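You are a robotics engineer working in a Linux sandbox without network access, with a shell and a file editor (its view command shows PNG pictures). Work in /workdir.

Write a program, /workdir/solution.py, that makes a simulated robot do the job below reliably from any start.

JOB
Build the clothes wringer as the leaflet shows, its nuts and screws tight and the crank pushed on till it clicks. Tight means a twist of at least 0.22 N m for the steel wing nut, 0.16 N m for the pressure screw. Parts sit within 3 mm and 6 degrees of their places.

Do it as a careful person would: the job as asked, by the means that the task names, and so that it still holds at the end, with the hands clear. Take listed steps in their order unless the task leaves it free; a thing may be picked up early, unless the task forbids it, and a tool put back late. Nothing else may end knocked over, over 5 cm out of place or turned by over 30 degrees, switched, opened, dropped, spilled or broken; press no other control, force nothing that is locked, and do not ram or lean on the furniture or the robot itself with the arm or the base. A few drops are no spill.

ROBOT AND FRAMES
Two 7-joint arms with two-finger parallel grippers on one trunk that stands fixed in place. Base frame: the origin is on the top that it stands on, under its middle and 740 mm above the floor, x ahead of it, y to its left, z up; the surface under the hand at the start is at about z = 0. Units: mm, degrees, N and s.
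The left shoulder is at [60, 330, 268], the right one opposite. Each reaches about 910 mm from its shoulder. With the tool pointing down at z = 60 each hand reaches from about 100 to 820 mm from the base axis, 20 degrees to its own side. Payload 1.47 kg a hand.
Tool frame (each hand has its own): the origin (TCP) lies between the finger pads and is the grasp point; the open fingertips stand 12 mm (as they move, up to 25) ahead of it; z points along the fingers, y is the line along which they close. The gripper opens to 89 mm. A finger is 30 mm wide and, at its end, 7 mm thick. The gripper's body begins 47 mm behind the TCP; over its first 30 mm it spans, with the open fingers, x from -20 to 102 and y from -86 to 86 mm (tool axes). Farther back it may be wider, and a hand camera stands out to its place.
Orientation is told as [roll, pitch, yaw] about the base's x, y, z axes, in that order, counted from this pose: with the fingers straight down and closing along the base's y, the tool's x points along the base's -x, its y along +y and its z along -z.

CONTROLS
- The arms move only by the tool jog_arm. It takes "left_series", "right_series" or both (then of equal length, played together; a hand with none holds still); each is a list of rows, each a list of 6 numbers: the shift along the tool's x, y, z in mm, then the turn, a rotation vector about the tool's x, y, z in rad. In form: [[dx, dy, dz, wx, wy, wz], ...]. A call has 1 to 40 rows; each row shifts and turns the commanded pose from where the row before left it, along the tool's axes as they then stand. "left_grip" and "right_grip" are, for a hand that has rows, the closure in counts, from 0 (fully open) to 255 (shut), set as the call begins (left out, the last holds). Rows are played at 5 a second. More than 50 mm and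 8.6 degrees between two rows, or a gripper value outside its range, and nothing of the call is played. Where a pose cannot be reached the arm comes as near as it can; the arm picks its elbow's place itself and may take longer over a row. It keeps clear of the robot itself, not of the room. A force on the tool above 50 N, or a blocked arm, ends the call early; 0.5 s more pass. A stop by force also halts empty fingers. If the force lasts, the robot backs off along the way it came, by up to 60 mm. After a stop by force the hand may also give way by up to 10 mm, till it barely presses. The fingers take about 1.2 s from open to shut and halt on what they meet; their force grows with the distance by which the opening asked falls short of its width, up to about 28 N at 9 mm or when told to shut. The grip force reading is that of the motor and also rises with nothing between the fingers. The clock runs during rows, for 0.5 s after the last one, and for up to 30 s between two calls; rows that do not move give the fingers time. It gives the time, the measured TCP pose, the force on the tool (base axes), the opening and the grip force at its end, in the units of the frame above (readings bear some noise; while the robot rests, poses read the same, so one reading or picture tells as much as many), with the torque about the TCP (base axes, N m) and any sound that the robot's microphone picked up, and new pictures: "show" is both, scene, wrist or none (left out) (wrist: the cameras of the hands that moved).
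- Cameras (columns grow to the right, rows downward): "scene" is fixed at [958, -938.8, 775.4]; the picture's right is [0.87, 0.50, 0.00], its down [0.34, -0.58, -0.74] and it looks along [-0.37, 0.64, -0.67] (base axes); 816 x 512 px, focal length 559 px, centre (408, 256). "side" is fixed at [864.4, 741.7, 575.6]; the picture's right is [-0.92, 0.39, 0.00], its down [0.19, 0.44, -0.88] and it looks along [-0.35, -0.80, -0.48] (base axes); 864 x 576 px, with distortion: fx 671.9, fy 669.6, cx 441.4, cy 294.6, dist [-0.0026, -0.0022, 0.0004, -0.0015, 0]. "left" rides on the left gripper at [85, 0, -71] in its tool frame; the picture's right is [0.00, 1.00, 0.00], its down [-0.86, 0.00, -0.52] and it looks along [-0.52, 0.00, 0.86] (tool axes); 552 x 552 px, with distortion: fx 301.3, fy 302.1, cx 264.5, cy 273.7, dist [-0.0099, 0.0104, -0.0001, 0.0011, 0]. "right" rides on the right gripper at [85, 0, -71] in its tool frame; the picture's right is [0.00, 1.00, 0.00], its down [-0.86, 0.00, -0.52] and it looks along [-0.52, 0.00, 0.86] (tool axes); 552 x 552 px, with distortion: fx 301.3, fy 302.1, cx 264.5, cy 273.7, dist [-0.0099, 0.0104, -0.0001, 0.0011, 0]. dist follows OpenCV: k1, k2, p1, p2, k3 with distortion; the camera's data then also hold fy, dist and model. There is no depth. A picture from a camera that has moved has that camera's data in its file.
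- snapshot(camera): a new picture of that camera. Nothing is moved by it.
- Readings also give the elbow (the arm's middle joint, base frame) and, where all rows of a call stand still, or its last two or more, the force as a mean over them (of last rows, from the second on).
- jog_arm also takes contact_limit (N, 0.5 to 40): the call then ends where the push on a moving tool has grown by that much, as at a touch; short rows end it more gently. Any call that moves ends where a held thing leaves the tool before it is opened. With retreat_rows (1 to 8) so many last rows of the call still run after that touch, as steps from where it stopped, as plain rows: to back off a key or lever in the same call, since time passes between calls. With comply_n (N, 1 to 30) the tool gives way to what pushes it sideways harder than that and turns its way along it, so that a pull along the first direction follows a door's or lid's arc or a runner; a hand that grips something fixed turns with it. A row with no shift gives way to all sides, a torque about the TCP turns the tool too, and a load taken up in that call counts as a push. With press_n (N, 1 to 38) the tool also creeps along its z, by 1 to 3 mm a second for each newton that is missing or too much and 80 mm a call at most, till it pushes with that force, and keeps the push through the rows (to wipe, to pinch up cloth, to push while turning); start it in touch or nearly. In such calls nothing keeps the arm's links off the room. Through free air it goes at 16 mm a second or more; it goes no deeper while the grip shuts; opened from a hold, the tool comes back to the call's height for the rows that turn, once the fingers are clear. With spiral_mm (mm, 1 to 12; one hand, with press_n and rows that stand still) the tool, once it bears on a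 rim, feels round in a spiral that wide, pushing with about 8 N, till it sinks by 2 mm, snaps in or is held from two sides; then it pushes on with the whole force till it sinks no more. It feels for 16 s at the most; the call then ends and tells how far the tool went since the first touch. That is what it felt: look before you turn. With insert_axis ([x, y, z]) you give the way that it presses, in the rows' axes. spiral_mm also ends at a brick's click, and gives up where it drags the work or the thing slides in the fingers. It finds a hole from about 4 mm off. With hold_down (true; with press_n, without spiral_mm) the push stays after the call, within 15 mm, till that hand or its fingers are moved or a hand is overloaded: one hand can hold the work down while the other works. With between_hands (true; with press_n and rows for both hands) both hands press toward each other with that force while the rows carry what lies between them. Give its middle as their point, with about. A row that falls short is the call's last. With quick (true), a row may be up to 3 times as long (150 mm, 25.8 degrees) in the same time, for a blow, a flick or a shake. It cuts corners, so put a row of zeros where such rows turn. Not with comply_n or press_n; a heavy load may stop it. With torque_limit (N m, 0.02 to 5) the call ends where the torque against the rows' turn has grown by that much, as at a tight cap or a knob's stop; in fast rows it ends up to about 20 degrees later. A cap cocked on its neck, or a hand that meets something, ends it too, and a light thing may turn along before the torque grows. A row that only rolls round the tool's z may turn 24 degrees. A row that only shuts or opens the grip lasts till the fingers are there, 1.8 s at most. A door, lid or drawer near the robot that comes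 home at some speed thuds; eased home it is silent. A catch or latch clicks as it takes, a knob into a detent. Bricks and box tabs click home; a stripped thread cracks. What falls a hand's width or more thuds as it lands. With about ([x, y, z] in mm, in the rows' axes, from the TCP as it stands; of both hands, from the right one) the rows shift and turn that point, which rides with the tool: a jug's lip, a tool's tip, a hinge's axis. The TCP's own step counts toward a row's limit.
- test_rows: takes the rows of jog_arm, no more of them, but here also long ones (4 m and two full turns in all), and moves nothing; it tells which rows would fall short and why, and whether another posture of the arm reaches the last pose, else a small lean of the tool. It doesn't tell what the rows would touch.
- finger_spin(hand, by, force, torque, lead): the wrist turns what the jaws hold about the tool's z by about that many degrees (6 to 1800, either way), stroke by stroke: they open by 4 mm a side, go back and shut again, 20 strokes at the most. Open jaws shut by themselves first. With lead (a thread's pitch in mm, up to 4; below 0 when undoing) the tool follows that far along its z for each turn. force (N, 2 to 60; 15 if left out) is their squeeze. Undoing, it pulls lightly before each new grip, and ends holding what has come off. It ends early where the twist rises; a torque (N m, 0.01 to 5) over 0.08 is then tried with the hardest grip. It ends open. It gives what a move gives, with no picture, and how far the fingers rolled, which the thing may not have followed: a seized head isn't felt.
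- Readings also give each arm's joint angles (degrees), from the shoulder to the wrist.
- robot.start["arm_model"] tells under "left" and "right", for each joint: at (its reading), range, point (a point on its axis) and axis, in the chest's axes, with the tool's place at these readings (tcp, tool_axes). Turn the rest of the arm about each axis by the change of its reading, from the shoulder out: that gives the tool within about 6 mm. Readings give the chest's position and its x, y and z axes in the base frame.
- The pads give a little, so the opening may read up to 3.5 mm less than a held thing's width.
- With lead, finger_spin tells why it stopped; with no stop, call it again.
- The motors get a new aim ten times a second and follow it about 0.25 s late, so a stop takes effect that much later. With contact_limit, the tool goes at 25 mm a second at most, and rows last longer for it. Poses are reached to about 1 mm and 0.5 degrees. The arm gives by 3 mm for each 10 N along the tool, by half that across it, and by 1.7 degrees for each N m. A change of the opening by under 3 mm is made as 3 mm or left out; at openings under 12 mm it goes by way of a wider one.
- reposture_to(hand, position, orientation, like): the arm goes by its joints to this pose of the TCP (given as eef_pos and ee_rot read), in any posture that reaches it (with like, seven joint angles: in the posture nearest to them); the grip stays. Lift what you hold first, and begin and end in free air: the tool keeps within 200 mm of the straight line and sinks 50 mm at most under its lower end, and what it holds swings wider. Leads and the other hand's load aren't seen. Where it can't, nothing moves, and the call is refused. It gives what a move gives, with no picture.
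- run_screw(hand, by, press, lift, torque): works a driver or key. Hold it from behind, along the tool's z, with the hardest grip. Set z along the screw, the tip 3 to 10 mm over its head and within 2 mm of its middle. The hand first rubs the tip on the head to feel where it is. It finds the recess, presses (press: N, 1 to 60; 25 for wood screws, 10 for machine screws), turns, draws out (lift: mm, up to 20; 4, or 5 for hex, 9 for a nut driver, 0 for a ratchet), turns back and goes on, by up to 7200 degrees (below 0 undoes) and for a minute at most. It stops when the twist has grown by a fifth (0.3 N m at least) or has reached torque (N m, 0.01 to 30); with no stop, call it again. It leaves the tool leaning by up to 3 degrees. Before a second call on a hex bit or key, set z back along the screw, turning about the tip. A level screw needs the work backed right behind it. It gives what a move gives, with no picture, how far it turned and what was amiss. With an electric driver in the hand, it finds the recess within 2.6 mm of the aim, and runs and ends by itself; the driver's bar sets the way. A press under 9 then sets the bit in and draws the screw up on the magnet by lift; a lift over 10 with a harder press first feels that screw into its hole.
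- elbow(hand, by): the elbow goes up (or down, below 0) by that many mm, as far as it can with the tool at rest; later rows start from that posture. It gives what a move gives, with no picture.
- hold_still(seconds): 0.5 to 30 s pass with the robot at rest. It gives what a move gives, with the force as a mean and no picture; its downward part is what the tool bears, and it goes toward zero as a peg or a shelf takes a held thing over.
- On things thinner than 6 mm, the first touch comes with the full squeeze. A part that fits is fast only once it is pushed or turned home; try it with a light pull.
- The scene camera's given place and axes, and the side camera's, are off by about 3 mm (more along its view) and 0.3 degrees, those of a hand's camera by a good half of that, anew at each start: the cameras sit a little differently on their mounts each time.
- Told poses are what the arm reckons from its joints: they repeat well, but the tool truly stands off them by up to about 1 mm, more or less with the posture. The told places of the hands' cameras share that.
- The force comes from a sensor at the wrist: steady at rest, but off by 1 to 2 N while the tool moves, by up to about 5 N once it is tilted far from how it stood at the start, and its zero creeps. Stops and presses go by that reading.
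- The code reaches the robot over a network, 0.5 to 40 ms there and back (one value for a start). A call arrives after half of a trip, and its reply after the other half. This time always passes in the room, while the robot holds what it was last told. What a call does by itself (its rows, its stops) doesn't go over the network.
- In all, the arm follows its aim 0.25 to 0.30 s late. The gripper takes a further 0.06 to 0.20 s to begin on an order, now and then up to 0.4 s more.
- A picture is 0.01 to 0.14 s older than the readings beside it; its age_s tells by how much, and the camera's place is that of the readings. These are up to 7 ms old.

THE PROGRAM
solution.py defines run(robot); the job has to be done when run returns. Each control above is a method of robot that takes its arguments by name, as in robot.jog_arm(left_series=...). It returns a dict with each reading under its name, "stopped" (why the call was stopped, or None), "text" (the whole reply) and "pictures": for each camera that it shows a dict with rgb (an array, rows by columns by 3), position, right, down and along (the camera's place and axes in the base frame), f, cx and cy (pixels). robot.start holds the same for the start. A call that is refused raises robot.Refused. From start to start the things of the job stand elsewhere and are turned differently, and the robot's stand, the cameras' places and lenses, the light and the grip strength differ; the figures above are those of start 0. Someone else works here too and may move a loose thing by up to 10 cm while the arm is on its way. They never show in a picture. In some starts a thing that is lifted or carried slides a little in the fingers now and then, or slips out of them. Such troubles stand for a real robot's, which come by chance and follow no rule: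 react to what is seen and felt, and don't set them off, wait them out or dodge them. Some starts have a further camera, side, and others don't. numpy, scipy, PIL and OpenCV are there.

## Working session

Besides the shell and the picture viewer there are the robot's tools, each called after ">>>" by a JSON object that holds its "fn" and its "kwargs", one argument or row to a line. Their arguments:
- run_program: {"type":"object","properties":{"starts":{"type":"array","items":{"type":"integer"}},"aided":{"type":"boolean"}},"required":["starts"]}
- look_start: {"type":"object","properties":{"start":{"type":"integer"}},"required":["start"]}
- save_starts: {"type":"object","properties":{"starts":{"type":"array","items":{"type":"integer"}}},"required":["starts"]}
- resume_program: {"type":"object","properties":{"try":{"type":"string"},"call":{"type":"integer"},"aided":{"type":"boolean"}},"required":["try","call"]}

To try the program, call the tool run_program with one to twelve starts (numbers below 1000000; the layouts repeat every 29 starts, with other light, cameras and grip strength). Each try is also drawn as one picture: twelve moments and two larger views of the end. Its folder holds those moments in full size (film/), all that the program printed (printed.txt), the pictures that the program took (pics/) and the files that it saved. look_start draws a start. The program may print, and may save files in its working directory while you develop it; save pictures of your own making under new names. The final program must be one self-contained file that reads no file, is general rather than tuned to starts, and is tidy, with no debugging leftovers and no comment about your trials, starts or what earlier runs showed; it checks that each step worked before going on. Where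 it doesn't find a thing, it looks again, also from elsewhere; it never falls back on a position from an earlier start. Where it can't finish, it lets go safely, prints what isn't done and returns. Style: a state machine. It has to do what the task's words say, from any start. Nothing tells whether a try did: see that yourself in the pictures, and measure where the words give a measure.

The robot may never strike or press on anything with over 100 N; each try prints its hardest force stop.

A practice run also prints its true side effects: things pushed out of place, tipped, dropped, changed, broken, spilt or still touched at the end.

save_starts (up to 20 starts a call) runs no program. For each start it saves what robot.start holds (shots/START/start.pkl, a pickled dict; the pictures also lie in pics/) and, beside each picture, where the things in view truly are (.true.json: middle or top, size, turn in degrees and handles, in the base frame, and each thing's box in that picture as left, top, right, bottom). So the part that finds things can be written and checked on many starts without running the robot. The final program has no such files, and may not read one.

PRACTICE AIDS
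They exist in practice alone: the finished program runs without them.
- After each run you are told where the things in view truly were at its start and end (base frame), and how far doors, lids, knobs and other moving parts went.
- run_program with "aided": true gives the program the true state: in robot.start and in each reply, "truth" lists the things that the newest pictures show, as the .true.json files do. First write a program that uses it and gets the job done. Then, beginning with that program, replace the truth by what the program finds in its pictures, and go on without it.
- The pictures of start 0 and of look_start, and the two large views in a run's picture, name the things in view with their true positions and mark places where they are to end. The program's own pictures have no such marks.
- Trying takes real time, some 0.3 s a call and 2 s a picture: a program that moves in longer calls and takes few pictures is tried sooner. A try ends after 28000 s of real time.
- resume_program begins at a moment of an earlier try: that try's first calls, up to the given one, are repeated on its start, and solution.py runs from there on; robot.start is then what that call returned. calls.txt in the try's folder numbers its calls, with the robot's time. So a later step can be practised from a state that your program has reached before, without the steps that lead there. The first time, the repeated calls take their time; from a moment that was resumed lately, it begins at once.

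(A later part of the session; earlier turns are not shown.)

```bash
cd /workdir; for s in 0 1 7 5 6 26 8 10 23 15 22 14; do echo == $s; grep -E 'Setback|No .* found|#|elbow' runs/012_start$s/log.txt | cut -c1-200 | uniq | head -12; done
```

```text
== 0
   elbow {'hand': 'left', 'by': 21.23117137981376} -> [214.0, 247.0, 509.1]
   #45 jog_arm stopped in row 12 (right hand): CONTACT []
   #57 jog_arm stopped in row 4 (right hand): the held thing left the tool; the commanded pose is now the measured one []
Setback: the right arm did not arrive: stopped in row 4 (right hand): the held thing left the tool; the commanded pose is now the measured one
   #125 jog_arm stopped in row 7 (right hand): CONTACT []
   #147 jog_arm stopped in row 7 (right hand): CONTACT []
   #187 jog_arm stopped in row 9 (right hand): CONTACT []
   #204 jog_arm stopped in row 3 (right hand): CONTACT []
   #206 jog_arm stopped in row 5 (right hand): CONTACT []
   #208 jog_arm stopped in row 3 (right hand): CONTACT []
   #210 jog_arm stopped in row 3 (right hand): CONTACT []
   #212 jog_arm stopped in row 3 (right hand): CONTACT []
== 1
   #44 jog_arm stopped in row 14 (right hand): CONTACT []
   #112 jog_arm stopped in row 5 (right hand): CONTACT []
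   #134 jog_arm stopped in row 7 (right hand): CONTACT []
   #239 jog_arm stopped in row 6 (right hand): CONTACT []
   elbow {'hand': 'left', 'by': 17.03487850934988} -> [228.1, 201.1, 477.0]
   #267 jog_arm stopped in row 8 (left hand): CONTACT []
== 7
   #41 jog_arm stopped in row 10 (right hand): CONTACT []
   elbow {'hand': 'right', 'by': 15.56653350137367} -> [267.9, -324.0, 481.1]
   #65 jog_arm stopped in row 9 (right hand): CONTACT []
   #97 jog_arm stopped in row 7 (right hand): CONTACT []
   #119 jog_arm stopped in row 7 (right hand): CONTACT []
   #138 jog_arm stopped in row 12 (right hand): CONTACT []
   #161 jog_arm stopped in row 6 (right hand): CONTACT []
   #163 jog_arm stopped in row 4 (right hand): CONTACT []
   #170 jog_arm stopped in row 3 (right hand): CONTACT []
   #173 jog_arm stopped in row 3 (right hand): CONTACT []
   #175 jog_arm stopped in row 3 (right hand): CONTACT []
   #178 jog_arm stopped in row 5 (right hand): CONTACT []
== 5
   elbow {'hand': 'left', 'by': 26.216701215452133} -> [214.1, 234.0, 504.1]
   elbow {'hand': 'right', 'by': 21.527813239658144} -> [229.9, -363.1, 510.0]
   #64 jog_arm stopped in row 10 (right hand): CONTACT []
   #66 jog_arm stopped in row 4 (right hand): CONTACT []
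   #95 jog_arm stopped in row 7 (right hand): CONTACT []
   #117 jog_arm stopped in row 6 (right hand): CONTACT []
   #140 jog_arm stopped in row 7 (right hand): CONTACT []
   elbow {'hand': 'right', 'by': 34.952209752702174} -> [236.0, -402.0, 497.0]
   elbow {'hand': 'right', 'by': 57.87451812544998} -> [56.1, -270.1, 559.8]
   #160 jog_arm stopped in row 7 (right hand): CONTACT []
   #170 jog_arm stopped in row 4 (right hand): CONTACT []
   #172 jog_arm stopped in row 5 (right hand): CONTACT []
== 6
   elbow {'hand': 'right', 'by': 22.25449865007198} -> [234.0, -357.2, 507.9]
   #42 jog_arm stopped in row 9 (right hand): CONTACT []
   #49 jog_arm stopped in row 4 (right hand): CONTACT []
   #51 jog_arm stopped in row 4 (right hand): CONTACT []
   #76 jog_arm stopped in row 8 (right hand): CONTACT []
   #78 jog_arm stopped in row 2 (right hand): CONTACT []
   #108 jog_arm stopped in row 6 (right hand): CONTACT []
   #130 jog_arm stopped in row 8 (right hand): CONTACT []
   #151 jog_arm stopped in row 7 (right hand): CONTACT []
   #159 jog_arm stopped in row 18 (right hand): CONTACT []
   #160 jog_arm stopped in row 10 (left hand): CONTACT []
   #188 jog_arm  ['heard: snap']
== 26
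   #16 jog_arm  ['the left upper arm leant on something, up to 11 N']
   elbow {'hand': 'right', 'by': 18.782002050206984} -> [234.1, -358.9, 506.9]
   #89 jog_arm stopped in row 6 (right hand): CONTACT []
   #111 jog_arm stopped in row 6 (right hand): CONTACT []
   #132 jog_arm stopped in row 7 (right hand): CONTACT []
   #153 jog_arm stopped in row 17 (right hand): CONTACT []
Setback: the crank does not click
   elbow {'hand': 'right', 'by': 19.21239548571839} -> [-43.0, -412.9, 535.0]
No crank is to be found that can be taken.
== 8
   #42 jog_arm stopped in row 13 (right hand): CONTACT []
   #92 jog_arm stopped in row 7 (right hand): CONTACT []
   #112 jog_arm stopped in row 24 (right hand): CONTACT []
   #114 jog_arm stopped in row 4 (right hand): CONTACT []
   #118 jog_arm stopped in row 7 (right hand): CONTACT []
   #149 jog_arm stopped in row 17 (right hand): CONTACT []
Setback: the crank does not click
No crank is to be found that can be taken.
== 10
   #42 jog_arm stopped in row 5 (right hand): CONTACT []
   #49 jog_arm stopped in row 4 (right hand): CONTACT []
   #55 jog_arm stopped in row 3 (right hand): CONTACT []
   #63 jog_arm stopped in row 6 (right hand): CONTACT []
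   #82 jog_arm stopped in row 6 (right hand): CONTACT []
   #125 jog_arm stopped in row 14 (right hand): the torque grew by the amount asked; the commanded pose is now the measured one []
   #130 jog_arm stopped in row 4 (right hand): the torque grew by the amount asked; the commanded pose is now the measured one []
   #151 jog_arm stopped in row 5 (right hand): CONTACT []
   #194 jog_arm stopped in row 10 (right hand): the torque grew by the amount asked; the commanded pose is now the measured one []
   #196 jog_arm stopped in row 3 (right hand): the torque grew by the amount asked; the commanded pose is now the measured one []
== 23
   #45 jog_arm stopped in row 6 (left hand): CONTACT []
   #47 jog_arm stopped in row 3 (left hand): CONTACT []
   #49 jog_arm stopped in row 3 (left hand): CONTACT []
   #51 jog_arm stopped in row 4 (left hand): CONTACT []
   #53 jog_arm stopped in row 3 (left hand): CONTACT []
   #55 jog_arm stopped in row 3 (left hand): CONTACT []
   #57 jog_arm stopped in row 4 (left hand): CONTACT []
   #59 jog_arm stopped in row 3 (left hand): CONTACT []
   #61 jog_arm stopped in row 4 (left hand): CONTACT []
   #63 jog_arm stopped in row 4 (left hand): CONTACT []
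   #65 jog_arm stopped in row 4 (left hand): CONTACT []
   #67 jog_arm stopped in row 3 (left hand): CONTACT []
== 15
   #44 jog_arm stopped in row 4 (right hand): CONTACT []
   #46 jog_arm stopped in row 5 (right hand): CONTACT []
   #48 jog_arm stopped in row 2 (right hand): CONTACT []
   #50 jog_arm stopped in row 3 (right hand): CONTACT []
   #52 jog_arm stopped in row 3 (right hand): CONTACT []
   #54 jog_arm stopped in row 3 (right hand): CONTACT []
   #56 jog_arm stopped in row 3 (right hand): CONTACT []
   #58 jog_arm stopped in row 4 (right hand): CONTACT []
   #60 jog_arm stopped in row 3 (right hand): CONTACT []
   #62 jog_arm stopped in row 3 (right hand): CONTACT []
   #64 jog_arm stopped in row 4 (right hand): CONTACT []
   #66 jog_arm stopped in row 3 (right hand): CONTACT []
== 22
   #42 jog_arm stopped in row 12 (left hand): CONTACT []
   elbow {'hand': 'right', 'by': 65.42149523076228} -> [233.0, -368.0, 506.9]
   #65 jog_arm stopped in row 8 (right hand): CONTACT []
   #83 jog_arm stopped in row 11 (right hand): CONTACT []
== 14
Setback: the board is no longer where it was
Setback: the fingers shut to 19.8 mm on the board
   elbow {'hand': 'right', 'by': 26.602780053364427} -> [40.0, -386.0, 560.0]
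   elbow {'hand': 'right', 'by': 34.074282273422455} -> [-36.1, -416.0, 536.1]
No board is to be found that can be taken.
```

```bash
cd /workdir; ls; ls dev; wc -l dev/p*.py; ls runs | tail -30
```

```text
dev
pics
runs
shots
solution.py
start0
tab.py
build.py
e1.py
e2.py
ev1.py
ev2.py
ev3.py
ex1.py
ex2.py
ex_base.py
fake.py
frame.pkl
lib.py
m2.py
m3.py
m4.py
m5.py
m6.py
m_frame.py
mfit.py
old1
p10_geom.py
p20_shape.py
p30_parts.py
p40_vision.py
p50_arm.py
p60_plan.py
p65_way.py
p70_job.py
show.py
t1.py
t10.py
t11.py
t12.py
t13.py
t14.py
t15.py
t2.py
t3.py
t4.py
t5.py
t6.py
t7.py
t8.py
t9.py
tail.py
tools.py
x1.py
x2.py
   73 dev/p10_geom.py
  142 dev/p20_shape.py
  138 dev/p30_parts.py
  254 dev/p40_vision.py
  223 dev/p50_arm.py
  369 dev/p60_plan.py
  126 dev/p65_way.py
  408 dev/p70_job.py
 1733 total
009_start26
009_start5
009_start6
009_start7
009_start8
010_start0
011_start0
011_start1
011_start10
011_start14
011_start15
011_start16
011_start22
011_start23
011_start5
011_start6
011_start7
011_start8
012_start0
012_start1
012_start10
012_start14
012_start15
012_start22
012_start23
012_start26
012_start5
012_start6
012_start7
012_start8
```

```bash
cd /workdir/dev; cat p70_job.py
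```

```text
# ---------------------------------------------------------------- the job

PATIENCE = 7


class Job:
    """The state machine. Each state is a method that returns the next state."""

    def __init__(self, robot):
        self.robot, readings = robot, dict(robot.start)
        self.left, self.right = self.arms = [Arm(robot, side, readings) for side in ('left', 'right')]
        self.bench, self.frame_known, self.todo = None, False, list(STEPS)
        self.step = self.thing = self.plan = self.site = self.way = self.last_seen = None
        self.ways_out, self.setbacks, self.searches = [], 0, 0

    @property
    def arm(self):
        return self.plan.arm

    def run(self):
        state = self.wake
        while state:
            try:
                state = state()
            except (Setback, self.robot.Refused) as trouble:
                print(f'Setback: {trouble}')
                self.setbacks += 1
                state = self.recover if self.setbacks < PATIENCE + 3 else None
        if self.todo:
            print('Not done:', ', '.join(step.name for step in self.todo))

    # ---- getting about

    def home(self, arm):
        if arm is self.right:
            return upright((400, -600, 380), 150)
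        return upright((520, self.bench.frame[1, 3] + 560 if self.bench else 330, 400), 180)

    def park(self, arm):
        if gap(arm.pose, self.home(arm))[0] > 20:
            arm.travel(self.home(arm), self.bench.ceiling)

    def go(self, arm, goal, opening=None):
        """Takes a hand to a pose, with the other arm out of its way."""
        self.park(self.right if arm is self.left else self.left)
        arm.travel(goal, self.bench.ceiling, opening)

    def look_at(self, spot, distance, choice=0, thing=None):
        """A picture of a spot by the handiest arm: from above, or aslant from where most of a built-in thing shows.

        Further choices look from other sides.
        """
        options = []
        for arm, yaw in itertools.product(self.arms, range(0, 360, 45 if thing else 90)):
            tool = upright((0, 0, 0), yaw_of(self.bench.frame) + yaw, -10 if thing else 14)
            tool = shifted(tool, spot - apply(tool @ CAMERA, (0, -0.15 * distance, distance)))
            skin = apply(tool, hand_shape(89).skin)
            tool = shifted(tool, Z * max(0.0, np.max(self.bench.ceiling(skin) - skin[:, 2])))
            if arm.chain.solve(tool) is not None:
                hidden = self.bench.hidden(thing, (tool @ CAMERA)[:3, 3]) if thing else 0
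                options.append((strain(arm, tool) + gap(arm.pose, tool)[0] / 600 + 8 * hidden, arm, tool))
        if not options:
            raise Setback('no hand can look there')
        _, arm, tool = sorted(options, key=lambda option: option[0])[choice % len(options)]
        self.go(arm, tool, 89)
        return arm.look()

    # ---- looking round

    def wake(self):
        for arm in (self.right, self.left):
            arm.move(shifted(arm.aim, Z * (390 - arm.aim[2, 3])), pace=45)
        self.left.unwind(self.home(self.left))
        self.right.unwind(upright((480, -150, 350), 180, 6))
        return self.find_frame

    def find_frame(self):
        sort = KINDS['frame']
        if self.bench:
            self.park(self.left)
        for x, y in ((480, -150), (520, -40), (440, -280)):
            self.right.travel(upright((x, y, 350), 180, 6), lambda points: 280.0, 89)
            view = self.right.look()
            guesses = sweep(view, FRAME, np.eye(4), (470, y), 230, sort.period, 4)
            where, likely = max((track(view, FRAME, guess, sort.doubt) for _, guess in guesses), key=lambda found: found[1])
            if likely > 0.55 * sort.usual:
                self.bench = self.bench or Bench()
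                self.bench.set_frame(where if where[1, 0] > 0 else where @ flat(0, 0, 0, 180))
                return self.survey
        raise Setback('the frame is not to be seen')

    def tray_spot(self, side):
        return self.bench.frame[:3, 3] + ((60, side * 330, 0) if side else (165, 0, 0))

    def survey(self):
        """Each hand measures the frame from three sides, which also settles its camera, and looks over its trays."""
        bench, sightings = self.bench, []
        x, y, _ = bench.frame[:3, 3]
        for arm, side, trays in ((self.left, 1, (1,)), (self.right, -1, (0, -1))):
            views = []
            for yaw in (180 + side * 90, 180, 180 - side * 150):
                self.go(arm, upright((x, y + side * 85, 295), yaw, 10), 89)
                views.append(arm.look())
            arm.mount, frame = calibrate(views, bench.frame, bench.built())
            if arm is self.left:
                bench.set_frame(frame)
            else:
                arm.rebase(flat(*bench.frame[:3, 3], yaw_of(bench.frame)) @ inverse(flat(*frame[:3, 3], yaw_of(frame))))
            for tray in trays if bench.missing() else ():
                spot = self.tray_spot(tray)
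                self.go(arm, upright(spot + (-15, 0, 260 if tray else 240), 180, 14))
                view = arm.look()
                bench.add_tray(view, tray, spot[:2])
                sightings += bench.sightings(view, bench.missing(), spot[:2], 220)
        bench.take_in(sightings, 0.6)
        self.frame_known = True
        return self.choose

    def search(self):
        """Looks for a part where it was seen last, then over the trays and the frame, each time from another side."""
        spots = [self.tray_spot(side) for side in (0, -1, 1)] + [self.bench.frame[:3, 3] - (110, 0, 0)]
        if self.last_seen is not None:
            spots.insert(0, self.last_seen * (1, 1, 0))
        turn, index = divmod(self.searches, len(spots))
        if turn == 2:
            print(f'No {self.step.kind} is to be found that can be taken.')
            return self.finish
        self.searches += 1
        view = self.look_at(spots[index], 330 if self.step.long else 260, turn)
        self.bench.review(view)
        self.bench.take_in(self.bench.sightings(view, self.bench.missing(), spots[index][:2], 190), 0.65)
        return self.choose

    # ---- taking a part

    def choose(self):
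        self.thing = self.plan = self.way = None
        if not self.todo or self.setbacks >= PATIENCE:
            return self.finish
        if not self.frame_known:
            return self.find_frame
        self.step = self.todo[0]
        loose = self.bench.loose(self.step.kind)
        found = make_plan(self.bench, self.arms, loose, self.step)
        if found:
            self.thing, self.plan = found
            return self.approach
        found = make_detour(self.bench, self.arms, loose, self.step)
        if found:
            self.step, self.thing, self.plan = found
            return self.approach
        return self.search

    def forget(self):
        self.bench.things.remove(self.thing)
        self.last_seen, self.searches = self.thing.pose[:3, 3], 0
        self.thing = self.plan = self.way = None

    def approach(self):
        """Comes down to the part in two stages and measures it at each."""
        arm, thing, plan, sort = self.arm, self.thing, self.plan, KINDS[self.thing.kind]
        self.go(arm, shifted(thing.pose @ plan.grip.pose @ pose((0, 0, -30)), Z * 70), plan.opening)
        others, far = self.bench.solids(thing), arm.look()
        guess = thing.pose
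        thing.pose, likely = track(far, thing.shape, guess, sort.doubt, others)
        if likely < 0.55 * sort.usual:
            raise Setback(f'the {thing.kind} is no longer where it was')
        if not self.bench.room_for(thing.pose @ plan.grip.pose, plan.opening, thing, 0.2):
            self.setbacks += 1
            return self.choose
        self.ways_out = [arm.aim]
        arm.move(thing.pose @ plan.grip.pose @ pose((0, 0, -28)), rest=1)
        near = arm.look()
        thing.pose = refine([far, near], thing.shape, thing.pose, guess, sort.doubt, others)
        if (likeness(near, thing.shape, thing.pose, others) or likely) < 0.45 * sort.usual:
            raise Setback(f'the {thing.kind} is no longer where it was')
        return self.take

    def take(self):
        arm, thing, grip = self.arm, self.thing, self.plan.grip
        tool = thing.pose @ grip.pose
        near = tool @ pose((0, 0, -20))
        self.ways_out.append(arm.aim)
        grip.cost += 1.5
        if arm.play(arm.way_to(near, 5) + arm.way_to(tool, 3.5, start=near), contact_limit=5):
            raise Setback(f'the fingers met something beside the {thing.kind}')
        miss = (inverse(arm.pose) @ tool)[:3, 3] * (1, 0, 1)
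        arm.grip(0)
        if not arm.holds(grip.width):
            raise Setback(f'the fingers shut to {arm.opening:.1f} mm on the {thing.kind}')
        grip.cost -= 1.5
        arm.load, self.ways_out = (thing.shape, pose(miss) @ inverse(grip.pose)), []
        arm.move(shifted(arm.aim, Z * 32), pace=8)
        return self.carry

    # ---- putting it in

    def over(self, height):
        """The tool's pose that has the held part at a height on its way in."""
        return self.site @ self.step.before(self.plan.goal, height) @ inverse(self.arm.load[1])

    def gauge(self, view):
        """Where a picture shows the held part, and whether it has slid in the fingers."""
        (shape, held), into = self.arm.load, np.kron(np.eye(2), self.plan.grip.pose[:3, :3] ** 2)
        usual, slid = (track(view, shape, view.tool @ held, np.sqrt(into @ doubt ** 2), self.bench.wringer())
                       for doubt in (spread(0.7, 0.4, 0.7, 0.3, 0.6, 0.2), spread(1.5, 0.5, 4, 1.5, 5, 0.3)))
        return (slid[0], True) if slid[1] > usual[1] + 0.1 else (usual[0], False)

    def compare(self):
        """Measures the held part and the frame in one picture."""
        arm, view = self.arm, self.arm.look()
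        where, _ = self.gauge(view)
        arm.load = (self.thing.shape, inverse(view.tool) @ where)
        if self.step.lasting:
            others = [(self.thing.shape, where)] + self.bench.built()
            self.site = refine([view], FRAME, self.site, self.site, spread(1, 1, 0.4, 0.1, 0.1, 0.2), others)
            if (likeness(view, FRAME, self.site, others) or 1) < 0.4 * KINDS['frame'].usual:
                self.frame_known = False
                raise Setback('the frame is no longer where it was')

    def carry(self):
        arm, step = self.arm, self.step
        self.site, self.way = self.bench.frame, None
        outside = step.standoff(self.over(step.rims[0] + 4))
        aside = step.long and step.lasting and not step.aslant
        self.go(arm, shifted(outside, X * 65 + Z * max(0.0, 285 - outside[2, 3])) if aside else outside)
        self.compare()
        if aside:
            self.go(arm, step.standoff(self.over(step.rims[0] + 4)))
        self.ways_out = [arm.aim]
        arm.move(self.over(step.rims[0] + 6), pace=12, rest=3)
        self.compare()
        self.way = Way(arm, step, self.site, self.plan.goal)
        self.way.line_up(step.rims[0] + 2)
        return self.insert

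    def insert(self):
        step, way, release = self.step, self.way, self.plan.release
        bears = way.descend(release or (0 if step.aslant else -5))
        if bears and way.height > release + step.lands:
            return self.try_beside
        return self.thread if step.twist else self.let_go

    def try_beside(self):
        """The part has caught on something: unless it has slid in the fingers, it is tried a little aside."""
        way = self.way
        height = way.height
        way.step_aside()
        if way.hunt.tries > 7:
            raise Setback(f'the {self.step.name} does not go in')
        if way.hunt.tries % 3 == 1 and self.gauge(self.arm.look())[1]:
            raise Setback(f'the {self.step.name} has slid in the fingers')
        way.line_up(height + 2)
        return self.insert

    def thread(self):
        """Gives a nut or screw its first turn under a light push, and tries with a light pull if it has taken."""
        way = self.way
        third = (self.arm.chain.winding(self.arm.aim) - 40) / 3
        for _ in range(3):
            way.turn(third, way.told - self.step.pitch / 3, 8)
            way.trim()
        height = way.height
        way.go(height + 1, height + 2.2)
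        if way.force[2] < -2.5:
            way.go(height)
            return self.tighten
        way.go(height + 3)
        way.turn(-3 * third, height + 3, 8)
        way.go(height)
        return self.try_beside

    def tighten(self):
        """Turns the wings half round at a time, and in small steps once they begin to resist."""
        arm, step, way, grip = self.arm, self.step, self.way, self.plan.grip
        height, snug = way.height, False
        arm.load, way.hold = None, inverse(grip.pose)
        for _ in range(70):
            if arm.chain.winding(arm.aim) < 45:
                way.turn(-180, height, 22.5, opening=46, rest=0)
                arm.grip(0)
                if arm.opening < grip.width / 2:
                    break
                height = max(height - step.pitch / 2, -1)
                way.feel()
                way.trim()
            if snug or way.turn(arm.chain.winding(arm.aim) - 40, height, 15, torque_limit=0.1):
                way.turn(2, height, 2)
            snug = way.torque[2] > 0.1
            if way.torque[2] > 1.5 * step.twist:
                return self.let_go
            way.trim()
        raise Setback(f'the {step.name} does not come tight')

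    def let_go(self):
        arm, thing = self.arm, self.thing
        thing.pose = arm.pose @ self.way.hold @ inverse(self.step.axes(self.plan.goal))
        arm.grip(parting_opening(self.plan.grip))
        arm.load = self.way = None
        away = self.step.standoff(arm.aim)
        arm.move(away if self.step.aslant else shifted(away, Z * 20), pace=10, rest=1)
        self.ways_out = []
        if not self.step.lasting:
            thing.pose = self.site @ self.plan.goal
            return self.choose
        return self.press_crank if thing.kind == 'crank' else self.check

    def prop(self, end, x, z, opening):
        """The pose in which the fingertips bear on the frame's end with their corners."""
        lean = rot(Y, end * 30) @ rot(Z, 90 + end * 90) @ DOWN
        return self.site @ pose((x, 0, z) - lean @ (-15.5, 0, fingertip(opening)), lean)

    def squeeze(self, steps):
        """Moves both hands toward each other by so many mm; gives what was heard."""
        shifts = [self.site[:3, 0] * -end * step for end, step in zip(SIDES, steps)]
        rows = {f'{arm.side}_series': [[*(shift @ arm.aim[:3, :3]).tolist(), 0, 0, 0]] + [[0] * 6] * 2
                for arm, shift in zip(self.arms, shifts)}
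        reply = self.left.call('jog_arm', **rows)
        for arm, shift in zip(self.arms, shifts):
            arm.aim = arm.pose if reply['stopped'] else shifted(arm.aim, shift)
        return reply['text']

    def press_crank(self):
        """The right hand backs the far post while the left one pushes the crank's hub home."""
        along, hub = self.site[:3, 0], (inverse(self.site) @ self.thing.pose)[0, 3] + 6.3
        self.go(self.right, self.prop(-1, -152, 104, 30), 30)
        self.left.travel(self.prop(1, hub + 12, 110, 0), self.bench.ceiling, 0)
        self.squeeze((0, 0))
        free = [arm.wrench for arm in self.arms]
        self.right.line(self.prop(-1, -126, 104, 30), pace=1.5, contact_limit=3)
        self.left.line(self.prop(1, 165, 110, 0), pace=1.5, contact_limit=3)

        def pushes():
            return np.array([end * (arm.wrench - zero)[:3] @ along for end, arm, zero in zip(SIDES, self.arms, free)])

        clicked = False
        for _ in range(30):
            if clicked or pushes()[0] > 46:
                break
            clicked = 'click' in self.squeeze(np.clip((min(pushes()[0] + 5, 48) - pushes()) * 0.17, -2, 2))
        for _ in range(8):
            if pushes().max() > 5:
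                self.squeeze(-np.minimum(pushes() * 0.17, 2))
        for _ in range(2):
            self.squeeze((-10, -10))
        self.park(self.right)
        if not clicked:
            raise Setback('the crank does not click')
        return self.check

    def seat(self):
        """Where the part should now be, in the frame's axes."""
        goal, left = self.plan.goal, inverse(self.site) @ self.thing.pose
        if self.thing.kind == 'board':
            return flat(0, np.sign(goal[1, 3]) * 53, 78, 0)
        if self.thing.kind == 'crank':
            return pose((163, 0, 110), rot(X, -90))
        return flat(*goal[:3, 3], yaw_of(left)) if self.step.twist else goal

    def check(self):
        """Looks whether the part sits in its place: from where the hand is, then from better places."""
        bench, thing, seat = self.bench, self.thing, self.seat()
        thing.pose = self.site @ seat
        doubt = spread(1, 1, 1.5, 0.01 if 'roller' in thing.kind else 1.5, 1.5, 0.01 if thing.kind == 'spring' else 1)
        for choice in range(3):
            view = self.look_at(thing.pose[:3, 3], 230, choice - 1, thing) if choice else self.arm.look()
            where, likely = track(view, thing.shape, thing.pose, doubt, bench.wringer())
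            if likely > 0.55 * KINDS[thing.kind].usual and gap(where, thing.pose)[0] < 3:
                break
        thing.seat = seat
        bench.set_frame(bench.frame)
        self.todo.pop(0)
        self.setbacks, self.searches, self.last_seen = 0, 0, None
        return self.choose

    # ---- trouble, and the end

    def recover(self):
        """Backs out; then tries again with the part in hand, lays it back, or looks for it anew."""
        if not self.plan:
            return self.choose if self.bench else self.find_frame if self.setbacks < 3 else None
        arm, step, way = self.arm, self.step, self.way
        arm.play([], rest=3)
        if arm.load and not arm.holds(self.plan.grip.width):
            self.thing.pose, arm.load = arm.pose @ arm.load[1], None
        if not arm.load:
            arm.grip(parting_opening(self.plan.grip) if way else self.plan.opening)
        elif way and way.told < step.rims[0] + 4:
            way.go(*np.arange(way.told + 3, step.rims[0] + 8, 3), contact_limit=10)
        while self.ways_out:
            arm.move(self.ways_out.pop(), pace=10)
        if not arm.load:
            self.forget()
            return self.search
        if step.lasting and (not self.frame_known or self.setbacks % 3 == 0 or self.setbacks >= PATIENCE):
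            self.plan.grip.cost += 1.5
            self.plan.goal, self.plan.release = inverse(self.bench.frame) @ self.thing.pose, 0.0
            self.step = laying_down(step, self.plan.goal)
        return self.carry

    def finish(self):
        for arm in self.arms:
            self.park(arm)
        return None


def run(robot):
    Job(robot).run()
```

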